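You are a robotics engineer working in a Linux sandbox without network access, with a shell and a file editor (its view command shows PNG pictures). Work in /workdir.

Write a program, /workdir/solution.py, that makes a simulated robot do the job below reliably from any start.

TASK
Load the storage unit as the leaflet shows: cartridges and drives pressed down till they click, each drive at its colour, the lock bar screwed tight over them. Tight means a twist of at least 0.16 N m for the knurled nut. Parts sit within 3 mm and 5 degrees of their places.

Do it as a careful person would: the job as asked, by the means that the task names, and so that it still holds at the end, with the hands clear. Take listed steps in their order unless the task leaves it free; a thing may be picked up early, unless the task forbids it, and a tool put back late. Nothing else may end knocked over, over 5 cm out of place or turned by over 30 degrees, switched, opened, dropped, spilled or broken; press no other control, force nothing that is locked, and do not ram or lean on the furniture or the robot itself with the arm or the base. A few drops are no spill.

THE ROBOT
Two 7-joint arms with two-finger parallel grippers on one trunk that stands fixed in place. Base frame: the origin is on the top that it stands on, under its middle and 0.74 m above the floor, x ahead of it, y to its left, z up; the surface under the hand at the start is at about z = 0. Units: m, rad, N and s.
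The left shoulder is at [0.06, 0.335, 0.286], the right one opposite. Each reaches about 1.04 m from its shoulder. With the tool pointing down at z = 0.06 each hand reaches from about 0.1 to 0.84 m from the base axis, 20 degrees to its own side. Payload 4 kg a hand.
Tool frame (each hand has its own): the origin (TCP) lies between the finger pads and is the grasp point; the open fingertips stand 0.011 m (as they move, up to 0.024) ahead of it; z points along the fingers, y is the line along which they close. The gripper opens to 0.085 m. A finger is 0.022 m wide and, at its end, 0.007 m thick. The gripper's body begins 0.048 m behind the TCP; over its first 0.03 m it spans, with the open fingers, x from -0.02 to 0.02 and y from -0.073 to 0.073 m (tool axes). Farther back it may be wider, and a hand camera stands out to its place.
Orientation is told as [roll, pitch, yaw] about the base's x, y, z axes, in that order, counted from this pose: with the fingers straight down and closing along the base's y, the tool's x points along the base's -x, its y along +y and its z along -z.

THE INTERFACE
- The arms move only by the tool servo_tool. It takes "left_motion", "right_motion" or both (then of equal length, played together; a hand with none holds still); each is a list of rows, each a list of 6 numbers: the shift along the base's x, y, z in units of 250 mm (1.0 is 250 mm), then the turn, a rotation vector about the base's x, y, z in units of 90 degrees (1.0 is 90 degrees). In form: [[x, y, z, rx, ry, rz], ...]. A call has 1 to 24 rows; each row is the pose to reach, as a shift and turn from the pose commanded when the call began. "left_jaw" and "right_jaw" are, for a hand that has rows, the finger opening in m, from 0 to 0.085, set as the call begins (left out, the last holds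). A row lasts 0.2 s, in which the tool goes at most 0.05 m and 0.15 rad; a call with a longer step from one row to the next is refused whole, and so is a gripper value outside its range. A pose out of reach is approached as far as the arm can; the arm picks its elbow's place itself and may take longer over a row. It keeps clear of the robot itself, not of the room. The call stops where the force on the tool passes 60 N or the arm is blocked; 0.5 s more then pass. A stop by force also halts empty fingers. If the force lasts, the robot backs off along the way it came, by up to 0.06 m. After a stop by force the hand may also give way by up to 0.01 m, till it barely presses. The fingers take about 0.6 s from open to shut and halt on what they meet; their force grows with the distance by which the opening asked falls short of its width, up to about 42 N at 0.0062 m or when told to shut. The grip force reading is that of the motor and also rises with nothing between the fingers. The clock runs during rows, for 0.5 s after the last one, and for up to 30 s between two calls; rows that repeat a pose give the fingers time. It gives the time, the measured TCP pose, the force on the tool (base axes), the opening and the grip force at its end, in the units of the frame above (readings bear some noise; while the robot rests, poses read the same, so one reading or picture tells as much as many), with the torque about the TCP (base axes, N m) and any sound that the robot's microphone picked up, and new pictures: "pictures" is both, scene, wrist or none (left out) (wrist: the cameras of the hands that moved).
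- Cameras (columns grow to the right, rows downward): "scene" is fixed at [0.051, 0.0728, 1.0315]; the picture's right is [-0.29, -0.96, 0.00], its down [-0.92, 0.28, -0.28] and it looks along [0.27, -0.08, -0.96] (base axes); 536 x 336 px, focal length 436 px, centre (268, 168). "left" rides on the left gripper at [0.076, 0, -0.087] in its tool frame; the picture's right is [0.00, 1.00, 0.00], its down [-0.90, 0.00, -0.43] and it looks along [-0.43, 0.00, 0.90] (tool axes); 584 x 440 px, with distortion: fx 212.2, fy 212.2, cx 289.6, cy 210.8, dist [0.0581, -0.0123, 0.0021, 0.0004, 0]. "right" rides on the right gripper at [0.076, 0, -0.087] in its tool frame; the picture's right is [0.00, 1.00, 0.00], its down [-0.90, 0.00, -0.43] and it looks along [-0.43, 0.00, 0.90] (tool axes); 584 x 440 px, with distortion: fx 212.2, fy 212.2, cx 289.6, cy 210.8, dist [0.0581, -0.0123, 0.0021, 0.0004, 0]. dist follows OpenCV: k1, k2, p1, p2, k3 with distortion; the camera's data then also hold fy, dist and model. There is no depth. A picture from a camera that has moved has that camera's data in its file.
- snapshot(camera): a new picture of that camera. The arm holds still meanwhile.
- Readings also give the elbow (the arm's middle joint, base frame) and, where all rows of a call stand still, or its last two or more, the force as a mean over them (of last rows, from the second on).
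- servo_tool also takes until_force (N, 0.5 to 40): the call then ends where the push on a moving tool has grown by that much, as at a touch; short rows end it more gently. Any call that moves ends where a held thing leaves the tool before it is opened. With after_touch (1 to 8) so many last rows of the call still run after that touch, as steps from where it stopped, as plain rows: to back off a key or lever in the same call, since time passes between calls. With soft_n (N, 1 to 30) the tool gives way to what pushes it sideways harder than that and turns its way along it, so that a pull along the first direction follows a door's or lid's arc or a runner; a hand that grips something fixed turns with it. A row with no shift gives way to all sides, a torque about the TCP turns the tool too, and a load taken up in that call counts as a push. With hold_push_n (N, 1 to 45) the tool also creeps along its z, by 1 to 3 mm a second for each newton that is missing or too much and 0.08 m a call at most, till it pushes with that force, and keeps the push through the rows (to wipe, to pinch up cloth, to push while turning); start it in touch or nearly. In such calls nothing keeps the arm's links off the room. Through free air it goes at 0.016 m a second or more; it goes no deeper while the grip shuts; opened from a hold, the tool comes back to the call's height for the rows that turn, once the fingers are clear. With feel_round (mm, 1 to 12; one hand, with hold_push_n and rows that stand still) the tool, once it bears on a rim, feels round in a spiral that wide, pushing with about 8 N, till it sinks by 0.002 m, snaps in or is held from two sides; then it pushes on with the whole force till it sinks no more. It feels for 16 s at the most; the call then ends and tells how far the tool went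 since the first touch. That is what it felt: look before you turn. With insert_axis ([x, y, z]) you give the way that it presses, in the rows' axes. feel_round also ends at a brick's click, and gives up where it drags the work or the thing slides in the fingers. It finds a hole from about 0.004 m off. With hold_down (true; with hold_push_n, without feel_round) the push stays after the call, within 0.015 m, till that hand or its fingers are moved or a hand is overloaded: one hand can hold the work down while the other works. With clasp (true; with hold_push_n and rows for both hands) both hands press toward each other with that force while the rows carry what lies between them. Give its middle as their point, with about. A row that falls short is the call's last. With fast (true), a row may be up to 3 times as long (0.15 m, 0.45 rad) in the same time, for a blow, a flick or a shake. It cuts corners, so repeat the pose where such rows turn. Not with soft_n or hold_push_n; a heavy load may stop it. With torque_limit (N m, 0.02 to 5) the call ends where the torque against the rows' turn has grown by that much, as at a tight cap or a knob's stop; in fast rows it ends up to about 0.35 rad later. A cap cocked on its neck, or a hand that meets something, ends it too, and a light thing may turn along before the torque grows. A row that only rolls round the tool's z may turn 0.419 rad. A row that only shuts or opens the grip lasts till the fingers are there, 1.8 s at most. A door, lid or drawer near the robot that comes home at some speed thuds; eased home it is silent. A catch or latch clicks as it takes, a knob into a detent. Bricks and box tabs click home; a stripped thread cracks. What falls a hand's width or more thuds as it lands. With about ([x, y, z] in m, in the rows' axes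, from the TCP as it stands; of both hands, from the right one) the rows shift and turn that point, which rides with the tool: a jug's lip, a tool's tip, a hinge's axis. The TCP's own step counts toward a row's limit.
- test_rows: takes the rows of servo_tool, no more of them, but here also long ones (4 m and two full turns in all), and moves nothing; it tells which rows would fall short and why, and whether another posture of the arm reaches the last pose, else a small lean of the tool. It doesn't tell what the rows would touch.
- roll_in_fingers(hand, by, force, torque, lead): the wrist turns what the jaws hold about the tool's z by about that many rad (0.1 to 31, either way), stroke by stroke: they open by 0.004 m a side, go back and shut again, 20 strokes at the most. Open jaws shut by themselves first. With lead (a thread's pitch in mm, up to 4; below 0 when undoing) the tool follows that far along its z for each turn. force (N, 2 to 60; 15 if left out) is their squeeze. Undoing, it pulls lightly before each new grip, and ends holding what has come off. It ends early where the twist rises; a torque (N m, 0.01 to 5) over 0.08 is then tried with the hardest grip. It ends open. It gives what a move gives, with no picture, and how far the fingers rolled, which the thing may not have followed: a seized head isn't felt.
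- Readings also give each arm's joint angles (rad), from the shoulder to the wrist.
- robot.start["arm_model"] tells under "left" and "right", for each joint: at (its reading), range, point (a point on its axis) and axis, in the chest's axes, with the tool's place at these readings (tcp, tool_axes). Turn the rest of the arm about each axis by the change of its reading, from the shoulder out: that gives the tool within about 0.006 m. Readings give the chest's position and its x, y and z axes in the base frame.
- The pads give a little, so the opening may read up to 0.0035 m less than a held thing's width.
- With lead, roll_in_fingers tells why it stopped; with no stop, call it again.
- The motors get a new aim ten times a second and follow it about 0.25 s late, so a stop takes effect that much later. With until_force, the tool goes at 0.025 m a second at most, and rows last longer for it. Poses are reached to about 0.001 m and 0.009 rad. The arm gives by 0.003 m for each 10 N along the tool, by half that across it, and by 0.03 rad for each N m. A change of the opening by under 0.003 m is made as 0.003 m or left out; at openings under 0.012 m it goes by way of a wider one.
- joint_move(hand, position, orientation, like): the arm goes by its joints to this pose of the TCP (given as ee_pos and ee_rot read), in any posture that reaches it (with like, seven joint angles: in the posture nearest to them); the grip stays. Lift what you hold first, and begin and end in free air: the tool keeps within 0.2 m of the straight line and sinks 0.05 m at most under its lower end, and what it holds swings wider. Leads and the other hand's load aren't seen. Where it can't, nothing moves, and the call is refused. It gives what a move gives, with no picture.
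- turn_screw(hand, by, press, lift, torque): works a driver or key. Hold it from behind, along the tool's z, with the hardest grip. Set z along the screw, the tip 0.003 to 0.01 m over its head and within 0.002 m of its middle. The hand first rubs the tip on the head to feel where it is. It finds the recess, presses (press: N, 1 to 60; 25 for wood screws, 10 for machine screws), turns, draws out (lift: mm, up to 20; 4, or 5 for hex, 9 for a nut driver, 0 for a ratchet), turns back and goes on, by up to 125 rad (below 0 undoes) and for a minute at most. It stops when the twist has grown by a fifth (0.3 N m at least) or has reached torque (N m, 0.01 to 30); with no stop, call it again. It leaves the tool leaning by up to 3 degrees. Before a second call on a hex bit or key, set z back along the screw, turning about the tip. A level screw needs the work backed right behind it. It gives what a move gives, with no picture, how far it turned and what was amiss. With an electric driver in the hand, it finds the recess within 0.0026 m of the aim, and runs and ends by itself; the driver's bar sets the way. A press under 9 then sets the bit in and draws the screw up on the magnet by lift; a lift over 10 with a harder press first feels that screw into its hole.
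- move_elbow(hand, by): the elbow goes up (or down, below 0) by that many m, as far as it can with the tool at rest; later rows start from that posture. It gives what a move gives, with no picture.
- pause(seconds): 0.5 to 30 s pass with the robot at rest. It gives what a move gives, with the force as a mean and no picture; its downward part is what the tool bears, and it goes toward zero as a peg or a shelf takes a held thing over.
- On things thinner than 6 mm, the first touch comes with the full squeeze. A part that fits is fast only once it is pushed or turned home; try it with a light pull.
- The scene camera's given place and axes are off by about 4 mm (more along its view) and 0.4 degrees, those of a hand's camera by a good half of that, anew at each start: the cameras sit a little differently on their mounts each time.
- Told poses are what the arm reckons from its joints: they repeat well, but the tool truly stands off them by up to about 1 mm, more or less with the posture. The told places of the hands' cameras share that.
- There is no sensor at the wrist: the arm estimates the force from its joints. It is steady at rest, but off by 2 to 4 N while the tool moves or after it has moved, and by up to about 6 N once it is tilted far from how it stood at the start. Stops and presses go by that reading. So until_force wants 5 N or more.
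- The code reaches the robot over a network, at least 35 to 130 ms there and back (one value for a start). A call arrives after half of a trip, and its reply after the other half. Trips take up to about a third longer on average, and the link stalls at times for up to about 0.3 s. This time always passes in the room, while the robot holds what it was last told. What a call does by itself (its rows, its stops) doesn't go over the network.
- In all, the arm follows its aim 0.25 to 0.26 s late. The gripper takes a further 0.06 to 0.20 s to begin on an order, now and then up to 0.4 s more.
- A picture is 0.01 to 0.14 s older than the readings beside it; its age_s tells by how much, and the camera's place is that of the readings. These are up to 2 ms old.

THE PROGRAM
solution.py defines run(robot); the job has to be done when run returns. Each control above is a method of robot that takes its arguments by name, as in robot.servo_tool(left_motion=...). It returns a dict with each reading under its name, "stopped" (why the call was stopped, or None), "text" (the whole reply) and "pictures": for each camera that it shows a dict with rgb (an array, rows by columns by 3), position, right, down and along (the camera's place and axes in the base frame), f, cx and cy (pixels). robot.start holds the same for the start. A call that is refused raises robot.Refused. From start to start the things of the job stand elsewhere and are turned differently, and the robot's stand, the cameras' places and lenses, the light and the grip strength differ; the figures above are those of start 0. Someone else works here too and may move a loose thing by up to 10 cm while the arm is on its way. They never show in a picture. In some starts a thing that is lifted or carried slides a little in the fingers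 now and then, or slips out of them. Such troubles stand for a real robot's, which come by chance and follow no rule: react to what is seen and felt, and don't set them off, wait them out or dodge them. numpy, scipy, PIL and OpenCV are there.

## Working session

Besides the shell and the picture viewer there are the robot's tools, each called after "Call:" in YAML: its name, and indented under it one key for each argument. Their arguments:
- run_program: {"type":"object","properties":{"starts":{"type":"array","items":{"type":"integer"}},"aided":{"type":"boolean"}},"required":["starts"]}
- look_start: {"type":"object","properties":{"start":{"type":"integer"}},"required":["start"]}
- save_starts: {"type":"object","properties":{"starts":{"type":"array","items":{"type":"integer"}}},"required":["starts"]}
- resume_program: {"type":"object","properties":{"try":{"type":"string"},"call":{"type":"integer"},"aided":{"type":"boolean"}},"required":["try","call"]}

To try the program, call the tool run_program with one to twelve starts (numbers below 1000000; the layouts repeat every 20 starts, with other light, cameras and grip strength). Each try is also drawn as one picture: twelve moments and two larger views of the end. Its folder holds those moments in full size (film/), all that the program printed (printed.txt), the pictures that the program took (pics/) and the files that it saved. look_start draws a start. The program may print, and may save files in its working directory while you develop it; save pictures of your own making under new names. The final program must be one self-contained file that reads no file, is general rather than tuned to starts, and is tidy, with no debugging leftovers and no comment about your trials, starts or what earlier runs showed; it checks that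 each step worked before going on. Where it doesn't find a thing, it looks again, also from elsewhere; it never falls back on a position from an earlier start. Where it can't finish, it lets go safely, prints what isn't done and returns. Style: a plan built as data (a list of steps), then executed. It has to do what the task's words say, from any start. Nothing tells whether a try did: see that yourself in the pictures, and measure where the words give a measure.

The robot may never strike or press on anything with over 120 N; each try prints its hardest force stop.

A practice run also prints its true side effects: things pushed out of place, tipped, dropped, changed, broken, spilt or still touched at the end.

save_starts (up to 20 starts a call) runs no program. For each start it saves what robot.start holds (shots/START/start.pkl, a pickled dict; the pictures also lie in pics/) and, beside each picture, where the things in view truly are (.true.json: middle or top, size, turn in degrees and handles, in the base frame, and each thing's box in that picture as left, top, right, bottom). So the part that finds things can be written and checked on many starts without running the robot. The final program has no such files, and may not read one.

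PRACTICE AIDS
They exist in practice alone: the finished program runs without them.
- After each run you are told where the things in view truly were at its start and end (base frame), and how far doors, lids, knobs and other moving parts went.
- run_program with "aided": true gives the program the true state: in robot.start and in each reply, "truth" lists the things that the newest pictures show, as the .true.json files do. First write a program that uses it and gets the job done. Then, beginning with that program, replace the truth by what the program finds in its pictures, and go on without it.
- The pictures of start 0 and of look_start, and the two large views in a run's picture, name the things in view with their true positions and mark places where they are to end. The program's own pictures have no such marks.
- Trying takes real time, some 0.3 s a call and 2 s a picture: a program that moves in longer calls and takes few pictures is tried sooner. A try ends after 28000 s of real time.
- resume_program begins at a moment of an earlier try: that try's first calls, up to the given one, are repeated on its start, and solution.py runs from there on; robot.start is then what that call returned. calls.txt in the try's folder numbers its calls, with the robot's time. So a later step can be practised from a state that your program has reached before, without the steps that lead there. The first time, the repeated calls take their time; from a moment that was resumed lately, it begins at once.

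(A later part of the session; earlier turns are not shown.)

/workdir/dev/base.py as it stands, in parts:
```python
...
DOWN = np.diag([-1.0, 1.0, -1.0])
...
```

Call:
run_program:
  starts: [9]

```text
start 9: the program ran to its end; ended at 88 s after 70 calls; force stops 1, the hardest at 64 N; side effects: none; picture: runs/003_start9/film.png
truly, at the start (base frame, m): lock bar middle [0.28, -0.25, 0.02], turned -90.0 degrees; green drive caddy middle [0.355, 0.186, 0.064], turned -90.0 degrees; red drive caddy middle [0.355, 0.29, 0.064], turned -90.0 degrees; blue drive caddy middle [0.355, 0.134, 0.064], turned -90.0 degrees; yellow drive caddy middle [0.355, 0.238, 0.064], turned -90.0 degrees; fan cartridge middle [0.39, -0.21, 0.058], turned -90.0 degrees; power cartridge middle [0.39, -0.3, 0.058], turned -90.0 degrees; knurled nut middle [0.212, 0.207, 0.013], turned -174.0 degrees; knurled nut middle [0.244, -0.074, 0.013], turned 36.0 degrees; storage case middle [0.355, -0.03, 0.078], turned -90.0 degrees; storage unit leaflet middle [0.63, -0.03, 0.133], turned -90.0 degrees; beige job board middle [0.355, -0.03, 0.008], turned -90.0 degrees
truly, at the end (base frame, m): lock bar middle [0.28, -0.25, 0.02], turned -90.0 degrees; green drive caddy middle [0.355, 0.186, 0.064], turned -90.0 degrees; red drive caddy middle [0.355, 0.29, 0.064], turned -90.0 degrees; blue drive caddy middle [0.355, 0.134, 0.064], turned -90.0 degrees; yellow drive caddy middle [0.355, 0.238, 0.064], turned -90.0 degrees; fan cartridge middle [0.39, -0.196, 0.06], turned -90.0 degrees; power cartridge middle [0.39, -0.265, 0.037], turned -90.0 degrees; knurled nut middle [0.212, 0.207, 0.013], turned -174.0 degrees; knurled nut middle [0.244, -0.074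, 0.013], turned 36.0 degrees; storage case middle [0.355, -0.03, 0.078], turned -90.0 degrees; beige job board middle [0.355, -0.03, 0.008], turned -90.0 degrees; storage unit leaflet middle [0.63, -0.03, 0.133], turned -90.0 degrees
.143] 0.0853 38.9
15 None [ 0.4212 -0.3499  0.3384] None [-0.007, 0.271, 0.0] [-0.531, 0.417, -0.754, 1.382, 0.232, 1.717, 2.929] 0.0705 44.3
16 None [ 0.4212 -0.3499  0.3384] None [-0.007, 0.271, 0.0] [-0.531, 0.417, -0.754, 1.382, 0.232, 1.717, 2.929] 0.0603 46.2
17 None [ 0.4212 -0.3499  0.3384] None [-0.007, 0.271, 0.0] [-0.531, 0.417, -0.754, 1.382, 0.232, 1.717, 2.929] 0.0452 48.0
18 None [ 0.4212 -0.3499  0.3384] None [-0.007, 0.271, 0.0] [-0.531, 0.417, -0.754, 1.382, 0.232, 1.717, 2.929] 0.0304 49.7
19 None [ 0.4212 -0.3499  0.3384] None [-0.007, 0.271, 0.0] [-0.531, 0.417, -0.754, 1.382, 0.232, 1.717, 2.929] 0.0203 51.5
20 None [ 0.4212 -0.3499  0.3384] None [-0.007, 0.271, 0.0] [-0.531, 0.417, -0.754, 1.382, 0.232, 1.717, 2.929] 0.0125 53.3
21 None [ 0.4212 -0.3499  0.3384] None [-0.007, 0.271, 0.0] [-0.531, 0.417, -0.754, 1.382, 0.232, 1.717, 2.929] 0.0 55.0
22 None [0.4005 0.2096 0.1603] [0.4, 0.21, 0.16] [0.0, 0.0, 0.0] [-0.429, 0.571, -1.101, 1.981, 0.621, 0.976, 2.161] 0.0853 58.3
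23 None [0.3303 0.2103 0.16  ] [0.33, 0.21, 0.16] [0.001, -0.354, -0.002] [-0.377, 0.147, -1.084, 2.45, 0.834, 0.482, 1.737] 0.0853 60.0
24 None [0.355  0.2701 0.1602] [0.355, 0.27, 0.16] [-0.003, 0.0, 1.571] [-0.442, 0.291, -0.775, 2.162, 0.29, 0.787, 1.052] 0.0853 63.8
25 None [0.3545 0.0996 0.2001] [0.355, 0.1, 0.2] [-0.002, -0.002, 1.569] [0.075, 0.386, -0.78, 1.883, 0.323, 1.002, 0.578] 0.0853 65.8
26 None [ 0.3552 -0.0006  0.2004] [0.355, 0.0, 0.2] [-0.003, -0.002, 1.569] [0.361, 0.529, -0.726, 1.663, 0.389, 1.098, 0.372] 0.0853 67.3
27 None [ 0.4001 -0.0301  0.2002] [0.4, -0.03, 0.2] [-0.002, 0.0, -0.004] [0.234, 0.785, -1.086, 1.473, 0.703, 1.307, 1.765] 0.0853 70.9
28 None [ 0.3199 -0.03    0.2002] [0.32, -0.03, 0.2] [0.004, -0.002, 3.126] [0.709, 0.45, -0.335, 1.672, 0.164, 1.045, -1.08] 0.0853 77.7
29 None [0.3551 0.1    0.2505] [0.355, 0.1, 0.25] [-0.002, 0.003, 1.569] [0.12, 0.284, -0.682, 1.787, 0.195, 1.134, 0.707] 0.0853 81.2
30 None [0.3525 0.0431 0.3187] [0.35, 0.0, 0.37] [-0.895, -0.641, 0.361] [-0.59, -0.403, -0.927, 2.532, 1.148, -0.618, 1.197] 0.0853 87.8
{'stopped': None, 'text': 'right hand would fall short: row 2, 3, 4 (row 2: joint 6 at its end (1 is at the shoulder); short by 0.551 m and 0.0 rad; another posture of the arm reaches the last pose)', 'right hand would fall short': 'row 2, 3, 4 (row 2: joint 6 at its end (1 is at the shoulder); short by 0.551 m and 0.0 rad; another posture of the arm reaches the last pose)', 'pictures': {}}
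```

```bash
cd /workdir; cut -c1-220 runs/003_start9/printed.txt | head -24; python3 -c "
import pickle,cv2,numpy as np
P=pickle.load(open('runs/003_start9/P.pkl','rb'))
ims=[(255*(p['rgb'][::-1,::-1,::-1]/255.)**0.75).astype(np.uint8) for p in P]
for i,m in enumerate(ims): cv2.putText(m,str(i),(5,25),0,0.9,(0,0,255),2)
idx=[2,4,6,7,8,9,10,11,12,19,24,30]
cv2.imwrite('tmp/b.png',np.vstack([np.hstack([ims[i] for i in idx[r*3:r*3+3]]) for r in range(4)]))
"
```

```text
0 None [ 0.3996 -0.0295  0.2497] [0.4, -0.03, 0.25] [0.0, 0.0, 0.002] [0.096, 0.606, -1.047, 1.531, 0.534, 1.318, 1.941] 0.0853 6.3
taken ['stopped', 'text', 'taken', 'pictures']
1 None [ 0.4193 -0.03    0.175 ] [0.42, -0.03, 0.175] [0.0, 0.0, 0.0] [0.12, 0.714, -0.969, 1.613, 0.63, 1.157, 1.904] 0.0853 7.7
2 None [ 0.3551 -0.0706  0.1905] [0.355, -0.07, 0.19] [0.0, 0.0, -1.573] [0.264, 0.407, -0.616, 1.845, 0.279, 0.979, 0.571] 0.0853 11.3
3 None [ 0.3546 -0.1504  0.1805] [0.355, -0.15, 0.18] [0.0, 0.0, -1.571] [0.051, 0.318, -0.62, 2.004, 0.236, 0.89, 0.773] 0.0853 12.8
4 None [ 0.3198 -0.0301  0.1894] [0.32, -0.03, 0.19] [0.004, -0.002, -3.124] [0.644, 0.365, -0.281, 1.838, 0.122, 0.962, -0.96] 0.0853 16.2
5 None [ 0.3546 -0.1505  0.2503] [0.355, -0.15, 0.25] [0.002, 0.002, -1.569] [0.089, 0.188, -0.534, 1.873, 0.106, 1.105, 0.909] 0.0853 19.6
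6 None [ 0.3898 -0.2552  0.1595] [0.39, -0.255, 0.16] [0.0, 0.002, -1.571] [-0.161, 0.318, -0.471, 2.063, 0.195, 0.803, 1.143] 0.0853 21.3
7 None [ 0.3898 -0.3301  0.1395] [0.39, -0.33, 0.14] [0.002, 0.004, -1.571] [-0.353, 0.339, -0.433, 2.119, 0.208, 0.723, 1.356] 0.0853 22.7
8 None [ 0.3899 -0.255   0.1399] [0.39, -0.255, 0.14] [0.002, 0.0, -0.002] [-0.424, 0.459, -0.857, 2.084, 0.482, 0.805, 2.414] 0.0853 26.3
9 None [ 0.4494 -0.2551  0.1346] [0.45, -0.255, 0.135] [0.002, 0.002, -0.002] [-0.374, 0.576, -0.806, 1.911, 0.531, 0.883, 2.436] 0.0853 27.7
10 None [ 0.367  -0.2557  0.1379] [0.31, -0.255, 0.14] [0.0, -0.414, -0.002] [-0.044, 0.166, -0.476, 2.529, 1.253, 0.251, 1.529] 0.0853 29.8
11 stopped in row 4 (right hand): the force on the tool passed its limit at 64 N (the readings are from after the stop); the commanded pose is now the measured one [ 0.3683 -0.2486  0.1173] [0.31, -0.25, 0.05] [-0.007, -
12 None [ 0.3312 -0.25    0.0978] [0.26, -0.25, 0.06] [-0.01, -0.251, 0.002] [-0.099, 0.316, -0.607, 2.529, 1.192, 0.323, 1.538] 0.0853 33.4
13 None [ 0.3811 -0.0301  0.2374] [0.31, -0.03, 0.2] [-0.007, -0.602, 0.002] [-1.182, -0.454, -1.923, 2.021, 0.051, 0.545, 2.238] 0.0853 37.5
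14 None [ 0.3608 -0.0901  0.2083] [0.29, -0.09, 0.17] [-0.014, -0.689, 0.009] [-1.005, -0.494, -1.751, 2.293, 0.129, 0.286, 2.143] 0.0853 38.9
15 None [ 0.4212 -0.3499  0.3384] None [-0.007, 0.271, 0.0] [-0.531, 0.417, -0.754, 1.382, 0.232, 1.717, 2.929] 0.0705 44.3
16 None [ 0.4212 -0.3499  0.3384] None [-0.007, 0.271, 0.0] [-0.531, 0.417, -0.754, 1.382, 0.232, 1.717, 2.929] 0.0603 46.2
17 None [ 0.4212 -0.3499  0.3384] None [-0.007, 0.271, 0.0] [-0.531, 0.417, -0.754, 1.382, 0.232, 1.717, 2.929] 0.0452 48.0
18 None [ 0.4212 -0.3499  0.3384] None [-0.007, 0.271, 0.0] [-0.531, 0.417, -0.754, 1.382, 0.232, 1.717, 2.929] 0.0304 49.7
19 None [ 0.4212 -0.3499  0.3384] None [-0.007, 0.271, 0.0] [-0.531, 0.417, -0.754, 1.382, 0.232, 1.717, 2.929] 0.0203 51.5
20 None [ 0.4212 -0.3499  0.3384] None [-0.007, 0.271, 0.0] [-0.531, 0.417, -0.754, 1.382, 0.232, 1.717, 2.929] 0.0125 53.3
21 None [ 0.4212 -0.3499  0.3384] None [-0.007, 0.271, 0.0] [-0.531, 0.417, -0.754, 1.382, 0.232, 1.717, 2.929] 0.0 55.0
22 None [0.4005 0.2096 0.1603] [0.4, 0.21, 0.16] [0.0, 0.0, 0.0] [-0.429, 0.571, -1.101, 1.981, 0.621, 0.976, 2.161] 0.0853 58.3
```

View /workdir/tmp/b.png

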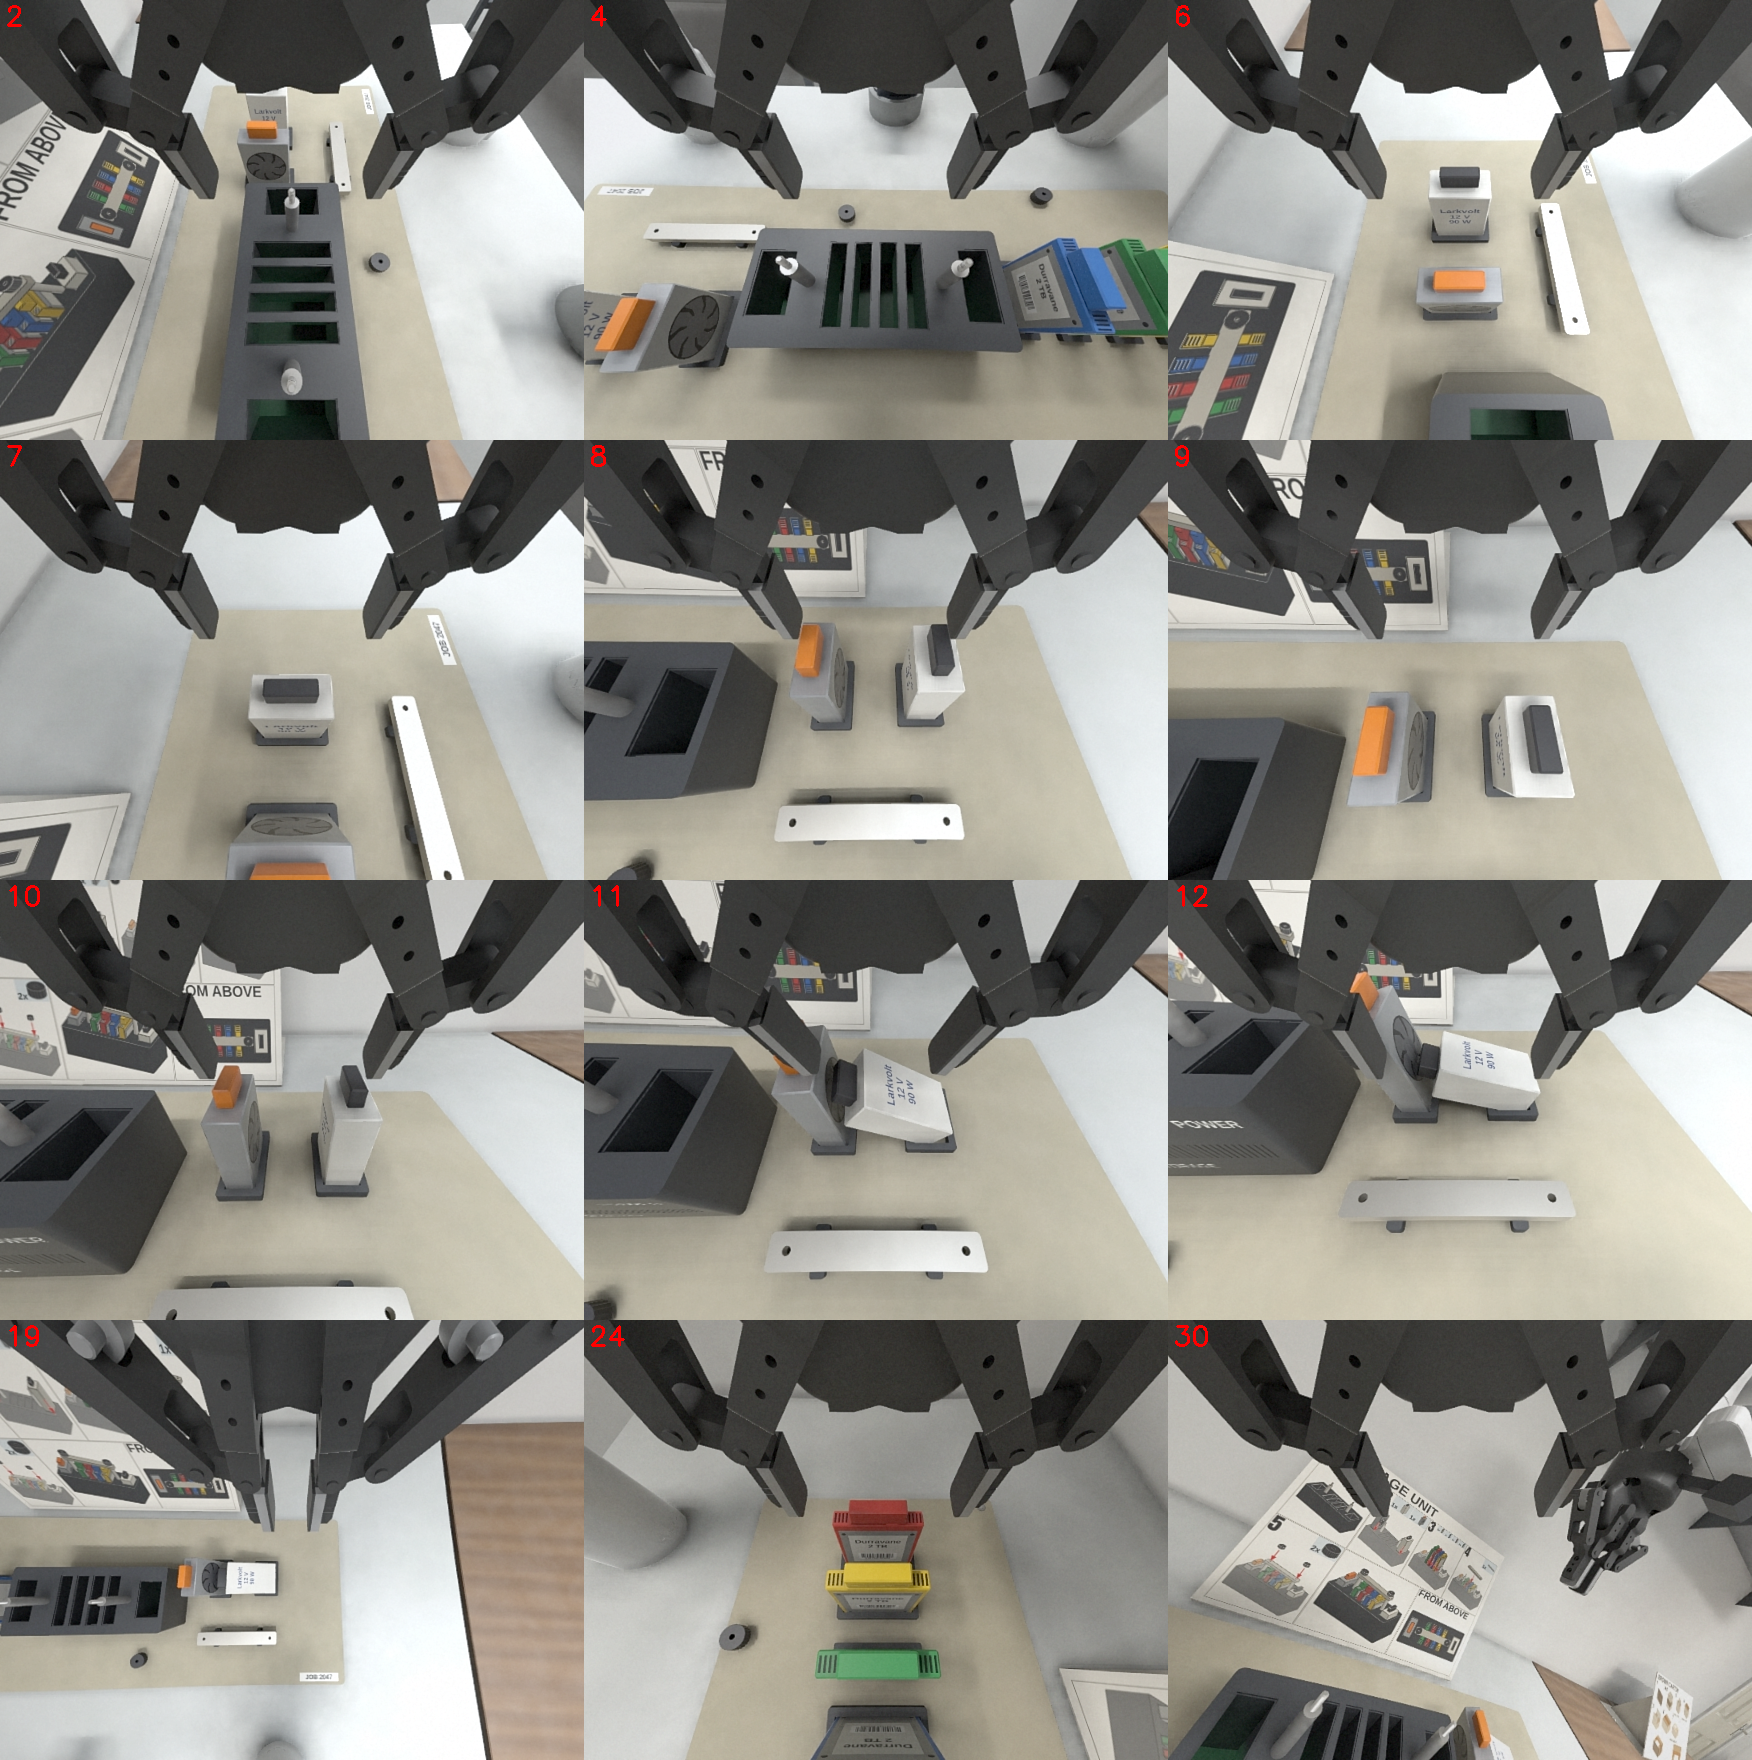

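```bash
cd /workdir; cat > tmp/c.py <<'EOF'
import pickle,cv2,numpy as np,sys
sys.path.insert(0,'dev')
from base import *
np.set_printoptions(precision=3,suppress=True,linewidth=200)
P=pickle.load(open('runs/003_start9/P.pkl','rb'))
a=np.radians(25.5)
C0=np.array([[0,1,0],[-np.cos(a),0,-np.sin(a)],[-np.sin(a),0,np.cos(a)]]).T
for i,p in enumerate(P):
    if i in (12,13,14,17,18,19,20): continue
    tp,R=p['tool']
    C=np.c_[p['right'],p['down'],p['along']]
    Rc=C@C0.T
    print(i,p['side'],Rc.T@(p['position']-tp)*1000, np.degrees(Rot.from_matrix(C0.T@R.T@C).as_rotvec()), np.degrees(Rot.from_matrix(Rc@DOWN).as_euler('xyz')),p['age_s'])
for s in range(0,20,4):
    d=pickle.load(open(f'shots/{s}/start.pkl','rb'))
    for h in ('left','right'):
        m=d['arm_model'][h]; p=d['pictures'][h]
        C=np.c_[p['right'],p['down'],p['along']]
        print(s,h,np.array(m['tcp'])+d['chest position']-d[h+'_ee_pos'], np.degrees(Rot.from_matrix(C0.T@np.array(m['tool_axes'])@C).as_rotvec()), np.array(m['at'])-d[h+'_joint angles'])
EOF
python3 tmp/c.py
```

```text
0 right [ 75.847   1.746 -87.259] [ 0.032 -0.135  0.084] [-0.085  0.032 -0.019] 0.094
1 right [ 75.858   1.891 -86.664] [ 0.034 -0.112 -0.007] [-0.105  0.034 -0.042] 0.062
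2 right [ 78.155  -0.298 -86.841] [-0.099 -0.012 -0.006] [ -0.013  -0.099 -90.126] 0.062
3 right [ 78.274  -0.367 -86.924] [-0.086 -0.056  0.072] [ -0.02   -0.086 -90.101] 0.078
4 right [ 75.487  -2.395 -87.169] [-0.001  0.08   0.059] [   0.327   -0.116 -179.011] 0.078
5 right [ 78.017  -0.434 -86.894] [-0.106 -0.093  0.107] [  0.077   0.009 -90.033] 0.068
6 right [ 77.666  -0.321 -87.038] [-0.07   0.004  0.016] [  0.011   0.045 -90.025] 0.07
7 right [ 77.896  -0.431 -87.325] [-0.169 -0.088  0.026] [  0.047   0.06  -90.074] 0.078
8 right [ 76.05    2.125 -87.067] [ 0.026 -0.146  0.025] [-0.006  0.027 -0.2  ] 0.078
9 right [ 75.694   1.83  -86.822] [-0.057 -0.136  0.051] [ 0.014  0.057 -0.219] 0.094
10 right [ 75.988   2.444 -87.284] [ 0.088 -0.092 -0.064] [ -0.118 -23.632  -0.095] 0.072
11 right [ 75.485   1.44  -87.589] [-0.209 -0.106 -0.067] [-0.528 -6.339  0.303] 0.093
15 right [ 75.788   1.66  -87.039] [-0.042 -0.111  0.036] [-0.508 15.485 -0.084] 0.065
16 right [ 75.802   1.67  -87.044] [-0.038 -0.105  0.037] [-0.502 15.488 -0.081] 0.066
21 right [ 75.762   1.671 -86.943] [-0.042 -0.106  0.037] [-0.502 15.485 -0.081] 0.081
22 left [ 76.202   0.544 -85.1  ] [ 0.001 -0.081 -0.003] [-0.075  0.001 -0.032] 0.081
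23 left [ 76.844   0.547 -85.815] [ 0.025 -0.12   0.004] [ -0.029 -20.258  -0.173] 0.066
24 left [ 75.44    0.494 -85.387] [ 0.091 -0.051  0.123] [-0.165  0.09  89.878] 0.079
25 left [ 74.978   0.552 -85.247] [ 0.162 -0.061  0.041] [-0.152  0.047 89.834] 0.094
26 left [ 74.963   0.553 -85.153] [ 0.154 -0.009  0.065] [-0.152  0.039 89.834] 0.076
27 left [ 76.328   0.35  -85.274] [ 0.019 -0.004 -0.057] [-0.143  0.019 -0.18 ] 0.073
28 left [ 74.809  -0.493 -85.491] [ 0.053 -0.018  0.054] [  0.236  -0.061 179.051] 0.089
29 left [ 75.292   0.51  -85.347] [0.093 0.026 0.055] [-0.068  0.265 89.858] 0.083
30 left [ 77.079   1.075 -86.992] [ 0.081 -0.175 -0.098] [-51.439 -36.666  20.615] 0.093
0 left [-0.  0. -0.] [ 0.04   0.032 -0.071] [ 0.001 -0.001 -0.     0.    -0.    -0.    -0.001]
0 right [-0. -0.  0.] [ 0.058  0.016 -0.076] [ 0.    -0.     0.001  0.001 -0.    -0.    -0.001]
4 left [-0.    -0.001  0.   ] [0.005 0.109 0.014] [ 0.001 -0.     0.001 -0.001  0.     0.001 -0.   ]
4 right [-0.    -0.001  0.   ] [ 0.015  0.104 -0.001] [ 0.     0.001 -0.    -0.001  0.001 -0.001  0.001]
8 left [ 0. -0.  0.] [ 0.06  -0.052  0.071] [ 0.001  0.    -0.     0.001  0.001  0.    -0.   ]
8 right [ 0. -0. -0.] [ 0.054 -0.049  0.063] [-0.     0.001  0.001  0.001  0.    -0.    -0.001]
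12 left [-0. -0.  0.] [-0.019 -0.018 -0.022] [-0.     0.001 -0.001 -0.001 -0.     0.    -0.   ]
12 right [-0. -0.  0.] [-0.02  -0.028 -0.039] [ 0.001  0.    -0.     0.    -0.001 -0.001  0.001]
16 left [0. 0. 0.] [-0.066  0.027 -0.12 ] [-0.001  0.001  0.001 -0.001 -0.001 -0.    -0.   ]
16 right [0. 0. 0.] [-0.051  0.023 -0.141] [ 0.    -0.001  0.     0.001 -0.001  0.     0.001]
```

```bash
cd /workdir; cat > dev/meas.py <<'EOF'
"""measuring tool: parametric edge fit with numeric jacobians"""
import numpy as np, cv2, pickle
from scipy.spatial.transform import Rotation as Rot
np.set_printoptions(precision=3,suppress=True,linewidth=200)
a=np.radians(25.5)
C0=np.array([[0,1,0],[-np.cos(a),0,-np.sin(a)],[-np.sin(a),0,np.cos(a)]]).T
def cam(p,q):
    tp,R=p['tool']; s=p['side'][0]+p.get('tag','')
    t=np.array([76,0,-87.])/1e3+np.array([q.get(s+k,0) for k in ('x','y','z')])/1e3
    w=np.radians([q.get(s+k,0) for k in ('a','b','c')])
    return tp+R@t, R@C0@Rot.from_rotvec(w).as_matrix()
def proj(p,X,q):
    t,C=cam(p,q); v=(X-t)@C; x,y=v[...,0]/v[...,2],v[...,1]/v[...,2]
    k1,k2,p1,p2,k3=p['dist']; k1=k1+q.get('k1',0)/100
    r2=x*x+y*y; g=1+r2*(k1+r2*(k2+r2*k3)); f=p['f']+q.get('f',0)
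    return np.stack([p['cx']+q.get('cx',0)+f*(x*g+2*p1*x*y+p2*(r2+2*x*x)), p['cy']+q.get('cy',0)+f*(y*g+p1*(r2+2*y*y)+2*p2*x*y)],-1)
def seg(a,b,n=12,trim=0.08):
    a,b=np.array(a,float),np.array(b,float); s=np.linspace(trim,1-trim,n)[:,None]
    return np.c_[a+(b-a)*s, np.tile((b-a)/np.linalg.norm(b-a),(n,1))]
def rectz(cx,cy,wx,wy,z,n=12,trim=0.08):
    c=[(cx+i*wx/2,cy+j*wy/2,z) for i,j in ((-1,-1),(1,-1),(1,1),(-1,1))]
    return np.vstack([seg(c[k],c[(k+1)%4],n,trim) for k in range(4)])
def box(cx,cy,wx,wy,z0,z1,n=10,bottom=False,trim=0.12):
    e=[rectz(cx,cy,wx,wy,z1,n,trim)]+[seg((cx+i*wx/2,cy+j*wy/2,z0),(cx+i*wx/2,cy+j*wy/2,z1),n,trim) for i in (-1,1) for j in (-1,1)]
    if bottom: e.append(rectz(cx,cy,wx,wy,z0,n,trim))
    return np.vstack(e)
def circ(cx,cy,r,z,n=24):
    t=np.arange(n)*2*np.pi/n
    return np.c_[cx+r*np.cos(t),cy+r*np.sin(t),np.full(n,z),-np.sin(t),np.cos(t),0*t]
def sol(cx,cy,wx,wy,z0,z1): return (np.array([cx-wx/2,cy-wy/2,z0]),np.array([cx+wx/2,cy+wy/2,z1]))
def occl(X,t,solids,e=0.15):
    h=np.zeros(len(X),bool); d=t-X
    for lo,hi in solids:
        with np.errstate(all='ignore'):
            a=(lo+e-X)/d; b=(hi-e-X)/d
        h|=np.maximum(np.minimum(a,b).max(1),0)<np.minimum(np.maximum(a,b).min(1),1)
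    return h
def search(p,uv,n,rng):
    s=np.arange(-rng-1,rng+1.01,0.25); t=np.c_[-n[:,1],n[:,0]]; im=p['rgb'].astype(np.float32); prof=0
    for o in (-1,0,1):
        m=(uv[:,None]+o*t[:,None]+s[None,:,None]*n[:,None]).astype(np.float32)
        prof=prof+cv2.remap(im,m[...,0],m[...,1],cv2.INTER_CUBIC)/3
    g=np.linalg.norm(prof[:,4:]-prof[:,:-4],axis=2); s=s[2:-2]
    pk=(g[:,1:-1]>=g[:,:-2])&(g[:,1:-1]>g[:,2:])
    k=(g[:,1:-1]*pk*np.exp(-0.5*(s[1:-1]/rng)**2)).argmax(1)+1; i=np.arange(len(g))
    d=s[k]+0.25*0.5*(g[i,k-1]-g[i,k+1])/(g[i,k-1]-2*g[i,k]+g[i,k+1]-1e-9)
    return d,g[i,k]*pk[i,k-1]
def fit(P,model,q,free,rngs=(6,4,3,2,1.5,1.5),gmin=10,show=True):
    """model(q,p) -> edges (mm, N x 6), solids"""
    q=dict(q)
    for rng in rngs:
        Js,rs,dbg=[],[],[]
        for p in P:
            E,S=model(q,p); t,C=cam(p,q)
            uv=proj(p,E[:,:3]/1e3,q); tt=proj(p,(E[:,:3]+E[:,3:])/1e3,q)-uv
            ok=~occl(E[:,:3],t*1e3,S)&(uv[:,0]>8)&(uv[:,0]<576)&(uv[:,1]>8)&((uv[:,1]<225)|((uv[:,1]<330)&(abs(uv[:,0]-290)<60)&(p['gap']>0.08)))&(((E[:,:3]/1e3-t)@C)[:,2]>0.02)
            ok&=np.linalg.norm(tt,axis=1)>0.2
            if not ok.any(): dbg.append((uv[ok],uv[ok],np.zeros(0))); continue
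            n=np.c_[-tt[:,1],tt[:,0]]/np.linalg.norm(tt,axis=1)[:,None]
            d,g=search(p,uv[ok],n[ok],rng); w=(g>gmin)*np.minimum(g/30,1)/(1+(d/(0.35*rng))**2)
            J=[]
            for k in free:
                q2=dict(q); q2[k]=q.get(k,0)+0.01
                J.append(((proj(p,model(q2,p)[0][ok,:3]/1e3,q2)-uv[ok])*n[ok]).sum(1)/0.01)
            Js.append(np.array(J).T*np.sqrt(w)[:,None]); rs.append(d*np.sqrt(w)); dbg.append((uv[ok],uv[ok]+n[ok]*d[:,None],w))
        J=np.vstack(Js); r=np.concatenate(rs); H=J.T@J+1e-2*np.eye(len(free)); dx=np.linalg.solve(H,J.T@r)
        for k,v in zip(free,dx): q[k]=q.get(k,0)+v
    sd=np.sqrt(np.diag(np.linalg.inv(H)))*r.std()
    if show: print('rms %.3f'%r.std(),' '.join(f'{k}={q[k]:.2f}({s:.2f})' for k,s in zip(free,sd)))
    return q,dbg
def draw(P,dbg,name,sc=3,cols=2,gamma=0.7,size=(300,200)):
    out=[]
    for p,(uv,f,w) in zip(P,dbg):
        im=cv2.resize((255*(p['rgb'][...,::-1]/255.)**gamma).astype(np.uint8),None,fx=sc,fy=sc,interpolation=cv2.INTER_CUBIC)
        for a,ww in zip(uv,w): cv2.circle(im,tuple(((a+0.5)*sc-0.5).round().astype(int).tolist()),1,(0,0,255) if ww>0.3 else (255,0,255),-1)
        c=np.clip(uv.mean(0) if len(uv) else (292,220),(size[0]/2,size[1]/2),(584-size[0]/2,440-size[1]/2))
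        x0,y0=int((c[0]-size[0]/2)*sc),int((c[1]-size[1]/2)*sc)
        out.append(im[y0:y0+size[1]*sc,x0:x0+size[0]*sc][::-1,::-1])
    while len(out)%cols: out.append(out[0]*0)
    cv2.imwrite(name,np.vstack([np.hstack(out[i:i+cols]) for i in range(0,len(out),cols)]))
EOF
cat > tmp/c.py <<'EOF'
import sys; sys.path.insert(0,'dev')
from meas import *
P=pickle.load(open('runs/003_start9/P.pkl','rb'))
def case(q,p):
    s=p['side'][0]
    cx,cy,z=355+q.get(s+'X',0),-30+q.get(s+'Y',0),q['top']+q.get(s+'Z',0)
    E=[rectz(cx,cy,q['wx'],q['wy'],z,30)]
    for y in (-36,-12,12,36): E.append(rectz(cx,cy+y,q['dl'],q['dw'],z,8))
    E.append(rectz(cx,cy+q['fy'],q['fl'],q['fw'],z,10)); E.append(rectz(cx,cy-q['py'],q['pl'],q['pw'],z,10))
    S=[sol(cx,cy+y,14,14,z,135) for y in (-58,58)]+[sol(cx,cy+y,8,8,z,152) for y in (-58,58)]+[sol(355,134,78,19,0,124)]
    return np.vstack(E),S
q=dict(top=84,wx=104,wy=232,dl=75.5,dw=16.5,fy=92,py=92,fl=63.5,fw=27.5,pl=57.5,pw=33.5)
V=[P[i] for i in (0,1,2,3,4,5,13,14,25,26,27,28,29)]
m=[s+k for s in 'rl' for k in 'xyzabcXY']
q,dbg=fit(V,case,q,m,rngs=(8,8,6,6,4,3,2,2))
q,dbg=fit(V,case,q,m+['wx','wy','dl','dw','fy','py','fl','fw','pl','pw','top','lZ'],rngs=(3,2,1.5,1.5))
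q2,dbg=fit(V,case,q,m+['wx','wy','dl','dw','fy','py','fl','fw','pl','pw','top','lZ','f','cx','cy','k1'],rngs=(3,2,1.5,1.5))
pickle.dump(q,open('tmp/q9.pkl','wb'))
draw(V[1:7],dbg[1:7],'tmp/a.png',size=(300,160))
EOF
python3 tmp/c.py
```

```text
rms 0.380 rx=0.69(0.07) ry=-1.29(0.07) rz=-1.77(0.03) ra=-0.42(0.02) rb=-0.17(0.02) rc=0.05(0.01) rX=-0.12(0.02) rY=-0.19(0.02) lx=-0.05(0.14) ly=0.82(0.15) lz=-3.00(0.05) la=0.26(0.04) lb=-0.05(0.04) lc=-0.13(0.02) lX=-0.31(0.02) lY=-0.09(0.02)
rms 0.230 rx=-0.85(0.05) ry=-1.08(0.04) rz=-3.68(0.04) ra=-0.05(0.01) rb=-0.27(0.01) rc=0.10(0.01) rX=-0.29(0.01) rY=-0.17(0.01) lx=0.99(0.08) ly=0.69(0.08) lz=-18.37(1.48) la=-0.02(0.02) lb=-0.03(0.02) lc=-0.12(0.01) lX=-0.13(0.01) lY=-0.06(0.01) wx=104.79(0.03) wy=233.68(0.04) dl=74.75(0.02) dw=15.63(0.02) fy=92.01(0.02) py=91.96(0.02) fl=62.83(0.04) fw=26.39(0.03) pl=56.52(0.03) pw=32.54(0.03) top=84.66(0.03) lZ=14.02(1.48)
rms 0.224 rx=-1.04(0.05) ry=-1.27(0.05) rz=-2.97(0.11) ra=0.09(0.02) rb=-0.29(0.01) rc=0.11(0.01) rX=-0.27(0.01) rY=-0.17(0.01) lx=0.95(0.08) ly=0.42(0.09) lz=-24.83(1.44) la=0.08(0.03) lb=-0.04(0.02) lc=-0.12(0.01) lX=-0.12(0.01) lY=-0.05(0.01) wx=104.84(0.03) wy=233.71(0.04) dl=74.74(0.02) dw=15.63(0.02) fy=92.01(0.02) py=91.97(0.02) fl=62.78(0.04) fw=26.36(0.03) pl=56.48(0.03) pw=32.53(0.03) top=84.74(0.03) lZ=21.34(1.45) f=-0.78(0.11) cx=-0.32(0.05) cy=-0.79(0.09) k1=0.04(0.04)
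```

View /workdir/tmp/a.png

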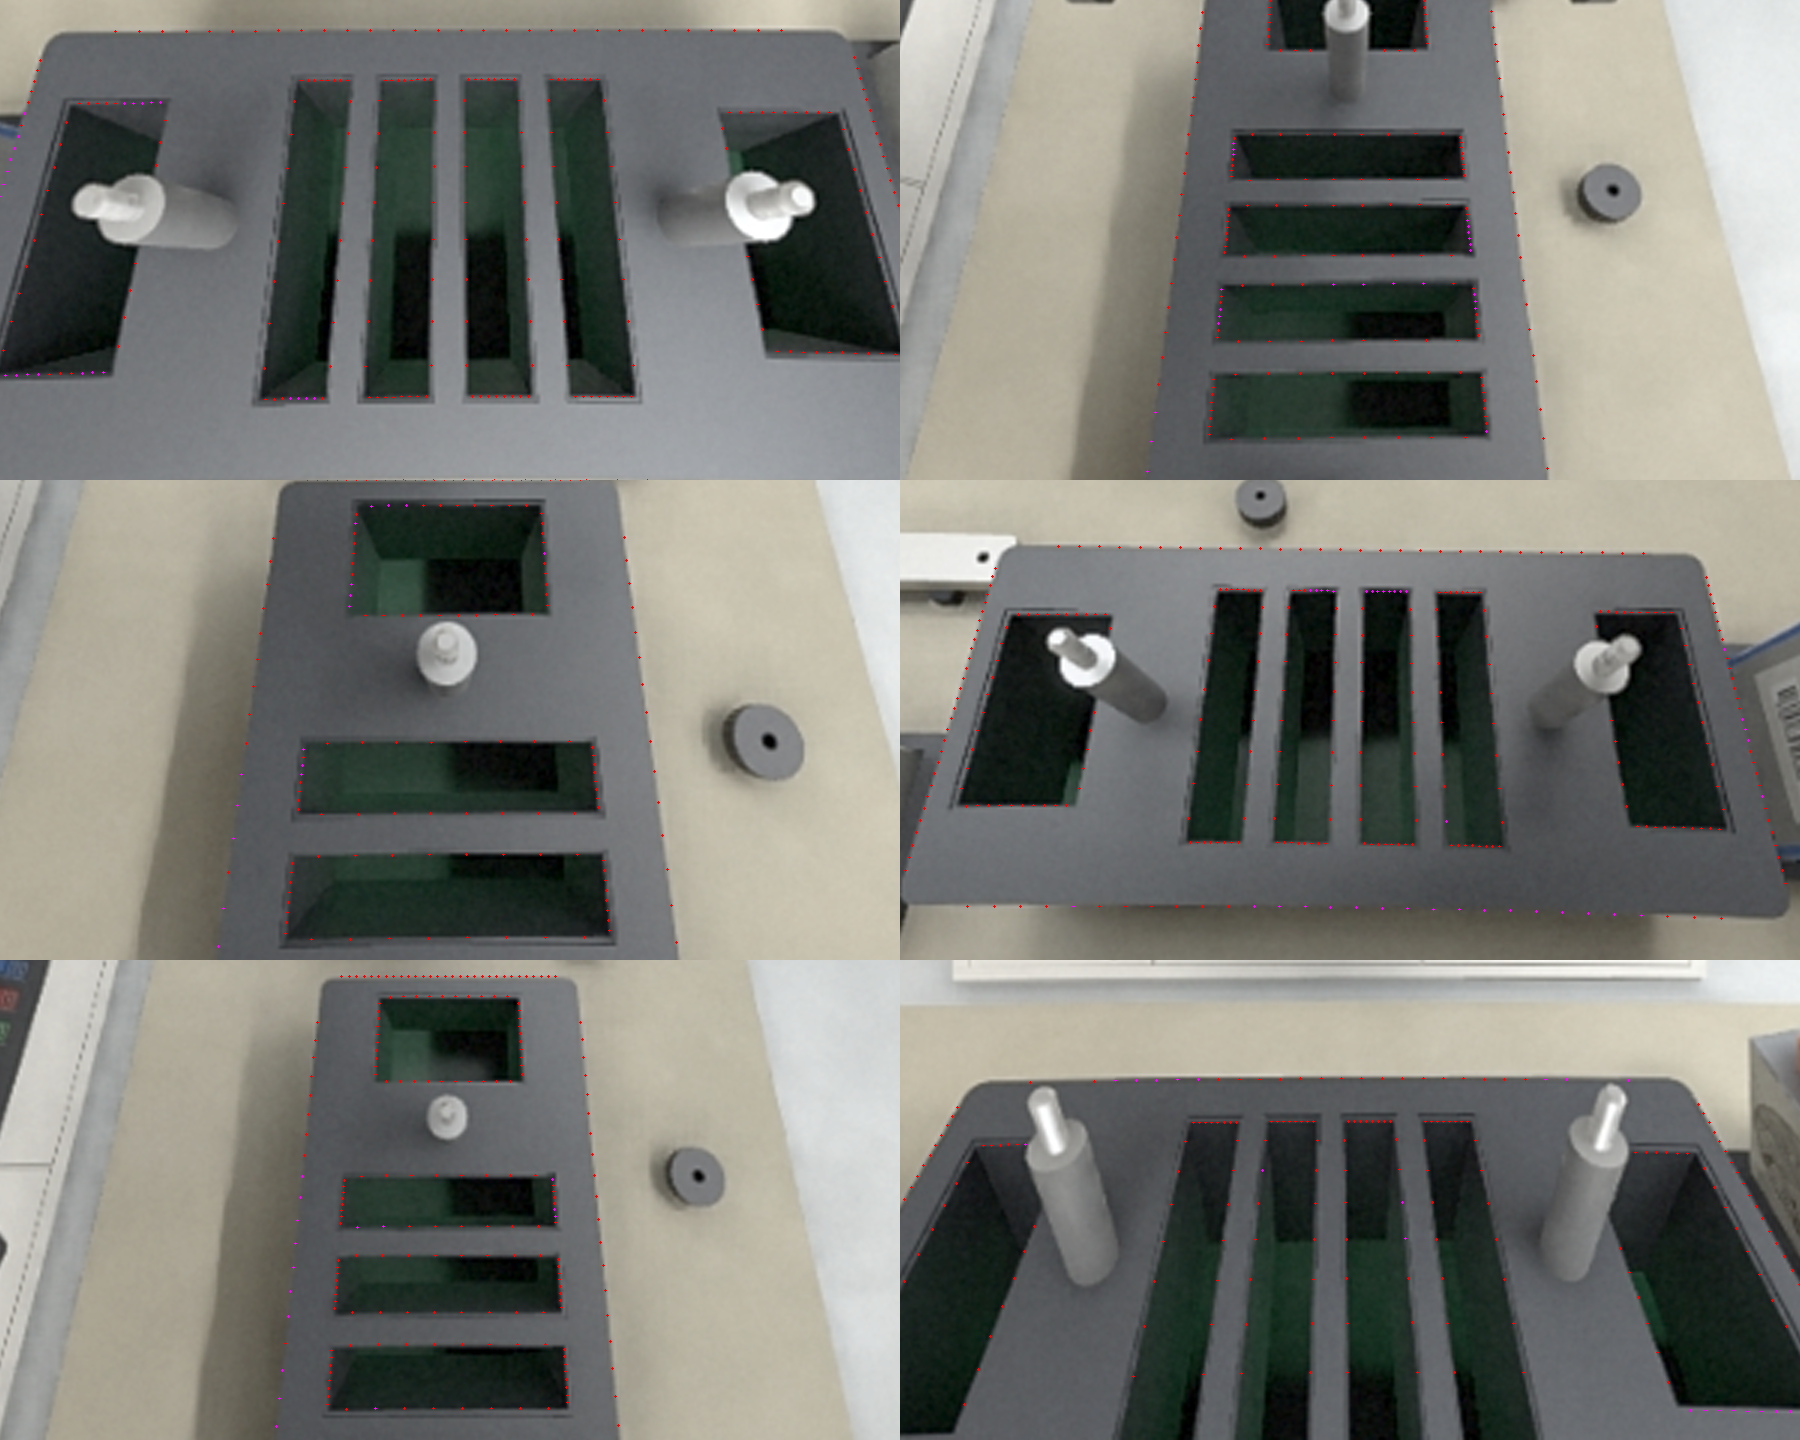

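```bash
cd /workdir; cat > tmp/c.py <<'EOF'
import sys; sys.path.insert(0,'dev')
from meas import *
P=pickle.load(open('runs/003_start9/P.pkl','rb'))
def case(q,p):
    s=p['side'][0]
    cx,cy,z=355+q.get(s+'X',0),-30+q.get(s+'Y',0),q['top']
    E=[rectz(cx,cy,q['wx'],q['wy'],z,30)]
    z=z-q['d']
    for y in (-36,-12,12,36): E.append(rectz(cx,cy+y,q['dl'],q['dw'],z,8))
    E.append(rectz(cx,cy+q['fy'],q['fl'],q['fw'],z,10)); E.append(rectz(cx,cy-q['py'],q['pl'],q['pw'],z,10))
    S=[sol(cx,cy+y,14,14,z,135) for y in (-58,58)]+[sol(cx,cy+y,8,8,z,152) for y in (-58,58)]+[sol(355,134,78,19,0,124)]
    return np.vstack(E),S
q=pickle.load(open('tmp/q9.pkl','rb')); q.update(d=1,top=85.6,wx=104,wy=232,lz=-3.5,cx=-0.5,cy=-0.5)
V=[P[i] for i in (0,1,2,3,4,5,13,14,25,26,27,28,29)]
m=[s+k for s in 'rl' for k in 'xyzabcXY']
q,dbg=fit(V,case,q,m+['dl','dw','fy','py','fl','fw','pl','pw','top','d','wx','wy'],rngs=(3,2,1.5,1.5))
q2,dbg=fit(V,case,q,m+['dl','dw','fy','py','fl','fw','pl','pw','top','d','wx','wy','f','cx','cy','k1'],rngs=(3,2,1.5,1.5))
pickle.dump(q,open('tmp/q9b.pkl','wb'))
def sil(cx,cy,r,z0,z1,t,n=8):
    d=np.array([t[0]-cx,t[1]-cy]); D=np.linalg.norm(d); b=np.arctan2(d[1],d[0]); a=np.arccos(min(r/D,0.999))
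    return np.vstack([seg((cx+r*np.cos(b+s*a),cy+r*np.sin(b+s*a),z0),(cx+r*np.cos(b+s*a),cy+r*np.sin(b+s*a),z1),n) for s in (-1,1)])
def posts(q,p):
    s=p['side'][0]; t=cam(p,q)[0]*1e3
    cx,cy=355+q.get(s+'X',0),-30+q.get(s+'Y',0); E=[];S=[]
    for k in (-1,1):
        y=cy+k*q['Y']
        E+=[circ(cx,y,q['r'],q['h']),sil(cx,y,q['r'],95,120,t),sil(cx,y,q['r2'],138,147,t,5)]
        S+=[sol(cx,y,4,4,q['h'],150)]
    return np.vstack(E),S
q.update(Y=58,r=6,h=127,r2=3)
V=[P[i] for i in (0,1,4,13,14,27,28)]
q,dbg=fit(V,posts,q,['Y','r','h','r2'],rngs=(6,5,4,3,2,1.5))
D=[(V[1],dbg[1]),(V[3],dbg[3])]
def part(n,cx,cy):
    def f(q,p):
        x,y=cx+q[n+'x'],cy+q[n+'y']
        return np.vstack([box(x,y,q[n+'W'],q[n+'T'],25,q[n+'H']),box(x,y,q[n+'w'],q[n+'t'],q[n+'H'],q[n+'h'],6,True)]),[sol(x,y,q[n+'W'],q[n+'T'],0,q[n+'H']),sol(x,y,q[n+'w'],q[n+'t'],q[n+'H']-1,q[n+'h'])]
    return f
for n,c,d,vi in (('fan',(390,-210),(62,26,96,32,12,110),(4,6,8,9,10)),('pow',(390,-300),(56,32,96,32,12,110),(6,7,8,9,10)),('drv',(355,238),(74,15,106,44,12,122),(22,23,24))):
    q.update({n+k:v for k,v in zip('WTHwthxy',d+(0,0))})
    V=[P[i] for i in vi]
    q,dbg=fit(V,part(n,*c),q,[n+k for k in 'WTHwthxy'],rngs=(6,5,4,3,2,1.5,1.5))
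    D+=[(V[1],dbg[1]),(V[-1],dbg[-1])]
def bar(q,p):
    x,y=280+q['bx'],-250+q['by']
    return np.vstack([rectz(x,y,q['bw'],q['bl'],q['bz'],20),circ(x,y+q['hy'],q['hr'],q['bz'],12),circ(x,y-q['hy'],q['hr'],q['bz'],12)]),[]
q.update(bx=0,by=0,bw=22,bl=144,bz=25,hy=58,hr=3.3); V=[P[i] for i in (6,7,8,10,11,12)]
q,dbg=fit(V,bar,q,['bx','by','bw','bl','bz','hy','hr'],rngs=(4,3,2,1.5))
def nest(q,p):
    return np.vstack([rectz(390+q['nx'],-210+q['ny'],q['nw'],q['nt'],q['nz'],10),rectz(390+q['nx'],-300+q['ny'],q['nw']-6,q['nt']+6,q['nz'],10)]),[sol(390,-210,64,28,0,110),sol(390,-300,58,34,0,110)]
q.update(nx=0,ny=0,nw=74,nt=38,nz=15); V=[P[i] for i in (6,7,8,9,10)]
q,dbg=fit(V,nest,q,['nx','ny','nw','nt','nz'],rngs=(4,3,2,1.5))
draw([d[0] for d in D],[d[1] for d in D],'tmp/a.png',size=(150,150),cols=4,gamma=0.9)
EOF
python3 tmp/c.py
```

```text
rms 0.210 rx=-0.73(0.04) ry=-1.53(0.04) rz=-3.75(0.03) ra=0.01(0.01) rb=-0.28(0.01) rc=0.14(0.01) rX=-0.28(0.01) rY=-0.16(0.01) lx=1.42(0.07) ly=0.46(0.07) lz=-4.22(0.04) la=-0.03(0.02) lb=-0.09(0.02) lc=-0.12(0.01) lX=-0.13(0.01) lY=-0.06(0.01) dl=74.84(0.02) dw=15.63(0.01) fy=92.15(0.02) py=92.11(0.02) fl=62.86(0.03) fw=26.42(0.03) pl=56.57(0.03) pw=32.58(0.03) top=85.97(0.04) d=1.47(0.04) wx=104.25(0.03) wy=232.46(0.05)
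rms 0.208 rx=-0.85(0.04) ry=-1.47(0.04) rz=-3.28(0.10) ra=-0.12(0.02) rb=-0.28(0.01) rc=0.14(0.01) rX=-0.27(0.01) rY=-0.17(0.01) lx=1.15(0.08) ly=0.52(0.08) lz=-3.74(0.11) la=-0.13(0.02) lb=-0.09(0.02) lc=-0.12(0.01) lX=-0.13(0.01) lY=-0.06(0.01) dl=74.80(0.02) dw=15.64(0.01) fy=92.17(0.02) py=92.11(0.02) fl=62.93(0.04) fw=26.48(0.03) pl=56.56(0.03) pw=32.60(0.03) top=86.05(0.04) d=1.55(0.04) wx=104.18(0.03) wy=232.47(0.05) f=-0.67(0.10) cx=-0.42(0.05) cy=-0.08(0.08) k1=-0.21(0.03)
rms 0.235 Y=59.92(0.01) r=6.01(0.01) h=133.28(0.03) r2=2.50(0.02)
rms 0.318 fanW=60.55(0.06) fanT=25.52(0.06) fanH=94.89(0.05) fanw=32.99(0.05) fant=11.67(0.06) fanh=109.44(0.06) fanx=-0.34(0.02) fany=-0.24(0.02)
rms 0.292 powW=54.94(0.05) powT=31.21(0.05) powH=95.16(0.05) poww=33.14(0.05) powt=11.38(0.05) powh=110.07(0.08) powx=-0.44(0.02) powy=0.29(0.02)
rms 0.291 drvW=70.60(0.07) drvT=15.04(0.07) drvH=106.02(0.08) drvw=43.99(0.07) drvt=12.64(0.06) drvh=121.11(0.08) drvx=-0.06(0.03) drvy=0.12(0.03)
rms 0.309 bx=-0.12(0.02) by=-0.01(0.02) bw=22.22(0.04) bl=144.08(0.06) bz=25.81(0.06) hy=59.95(0.04) hr=2.55(0.02)
rms 0.293 nx=-0.32(0.05) ny=-0.01(0.03) nw=76.23(0.09) nt=41.69(0.07) nz=15.04(0.13)
```

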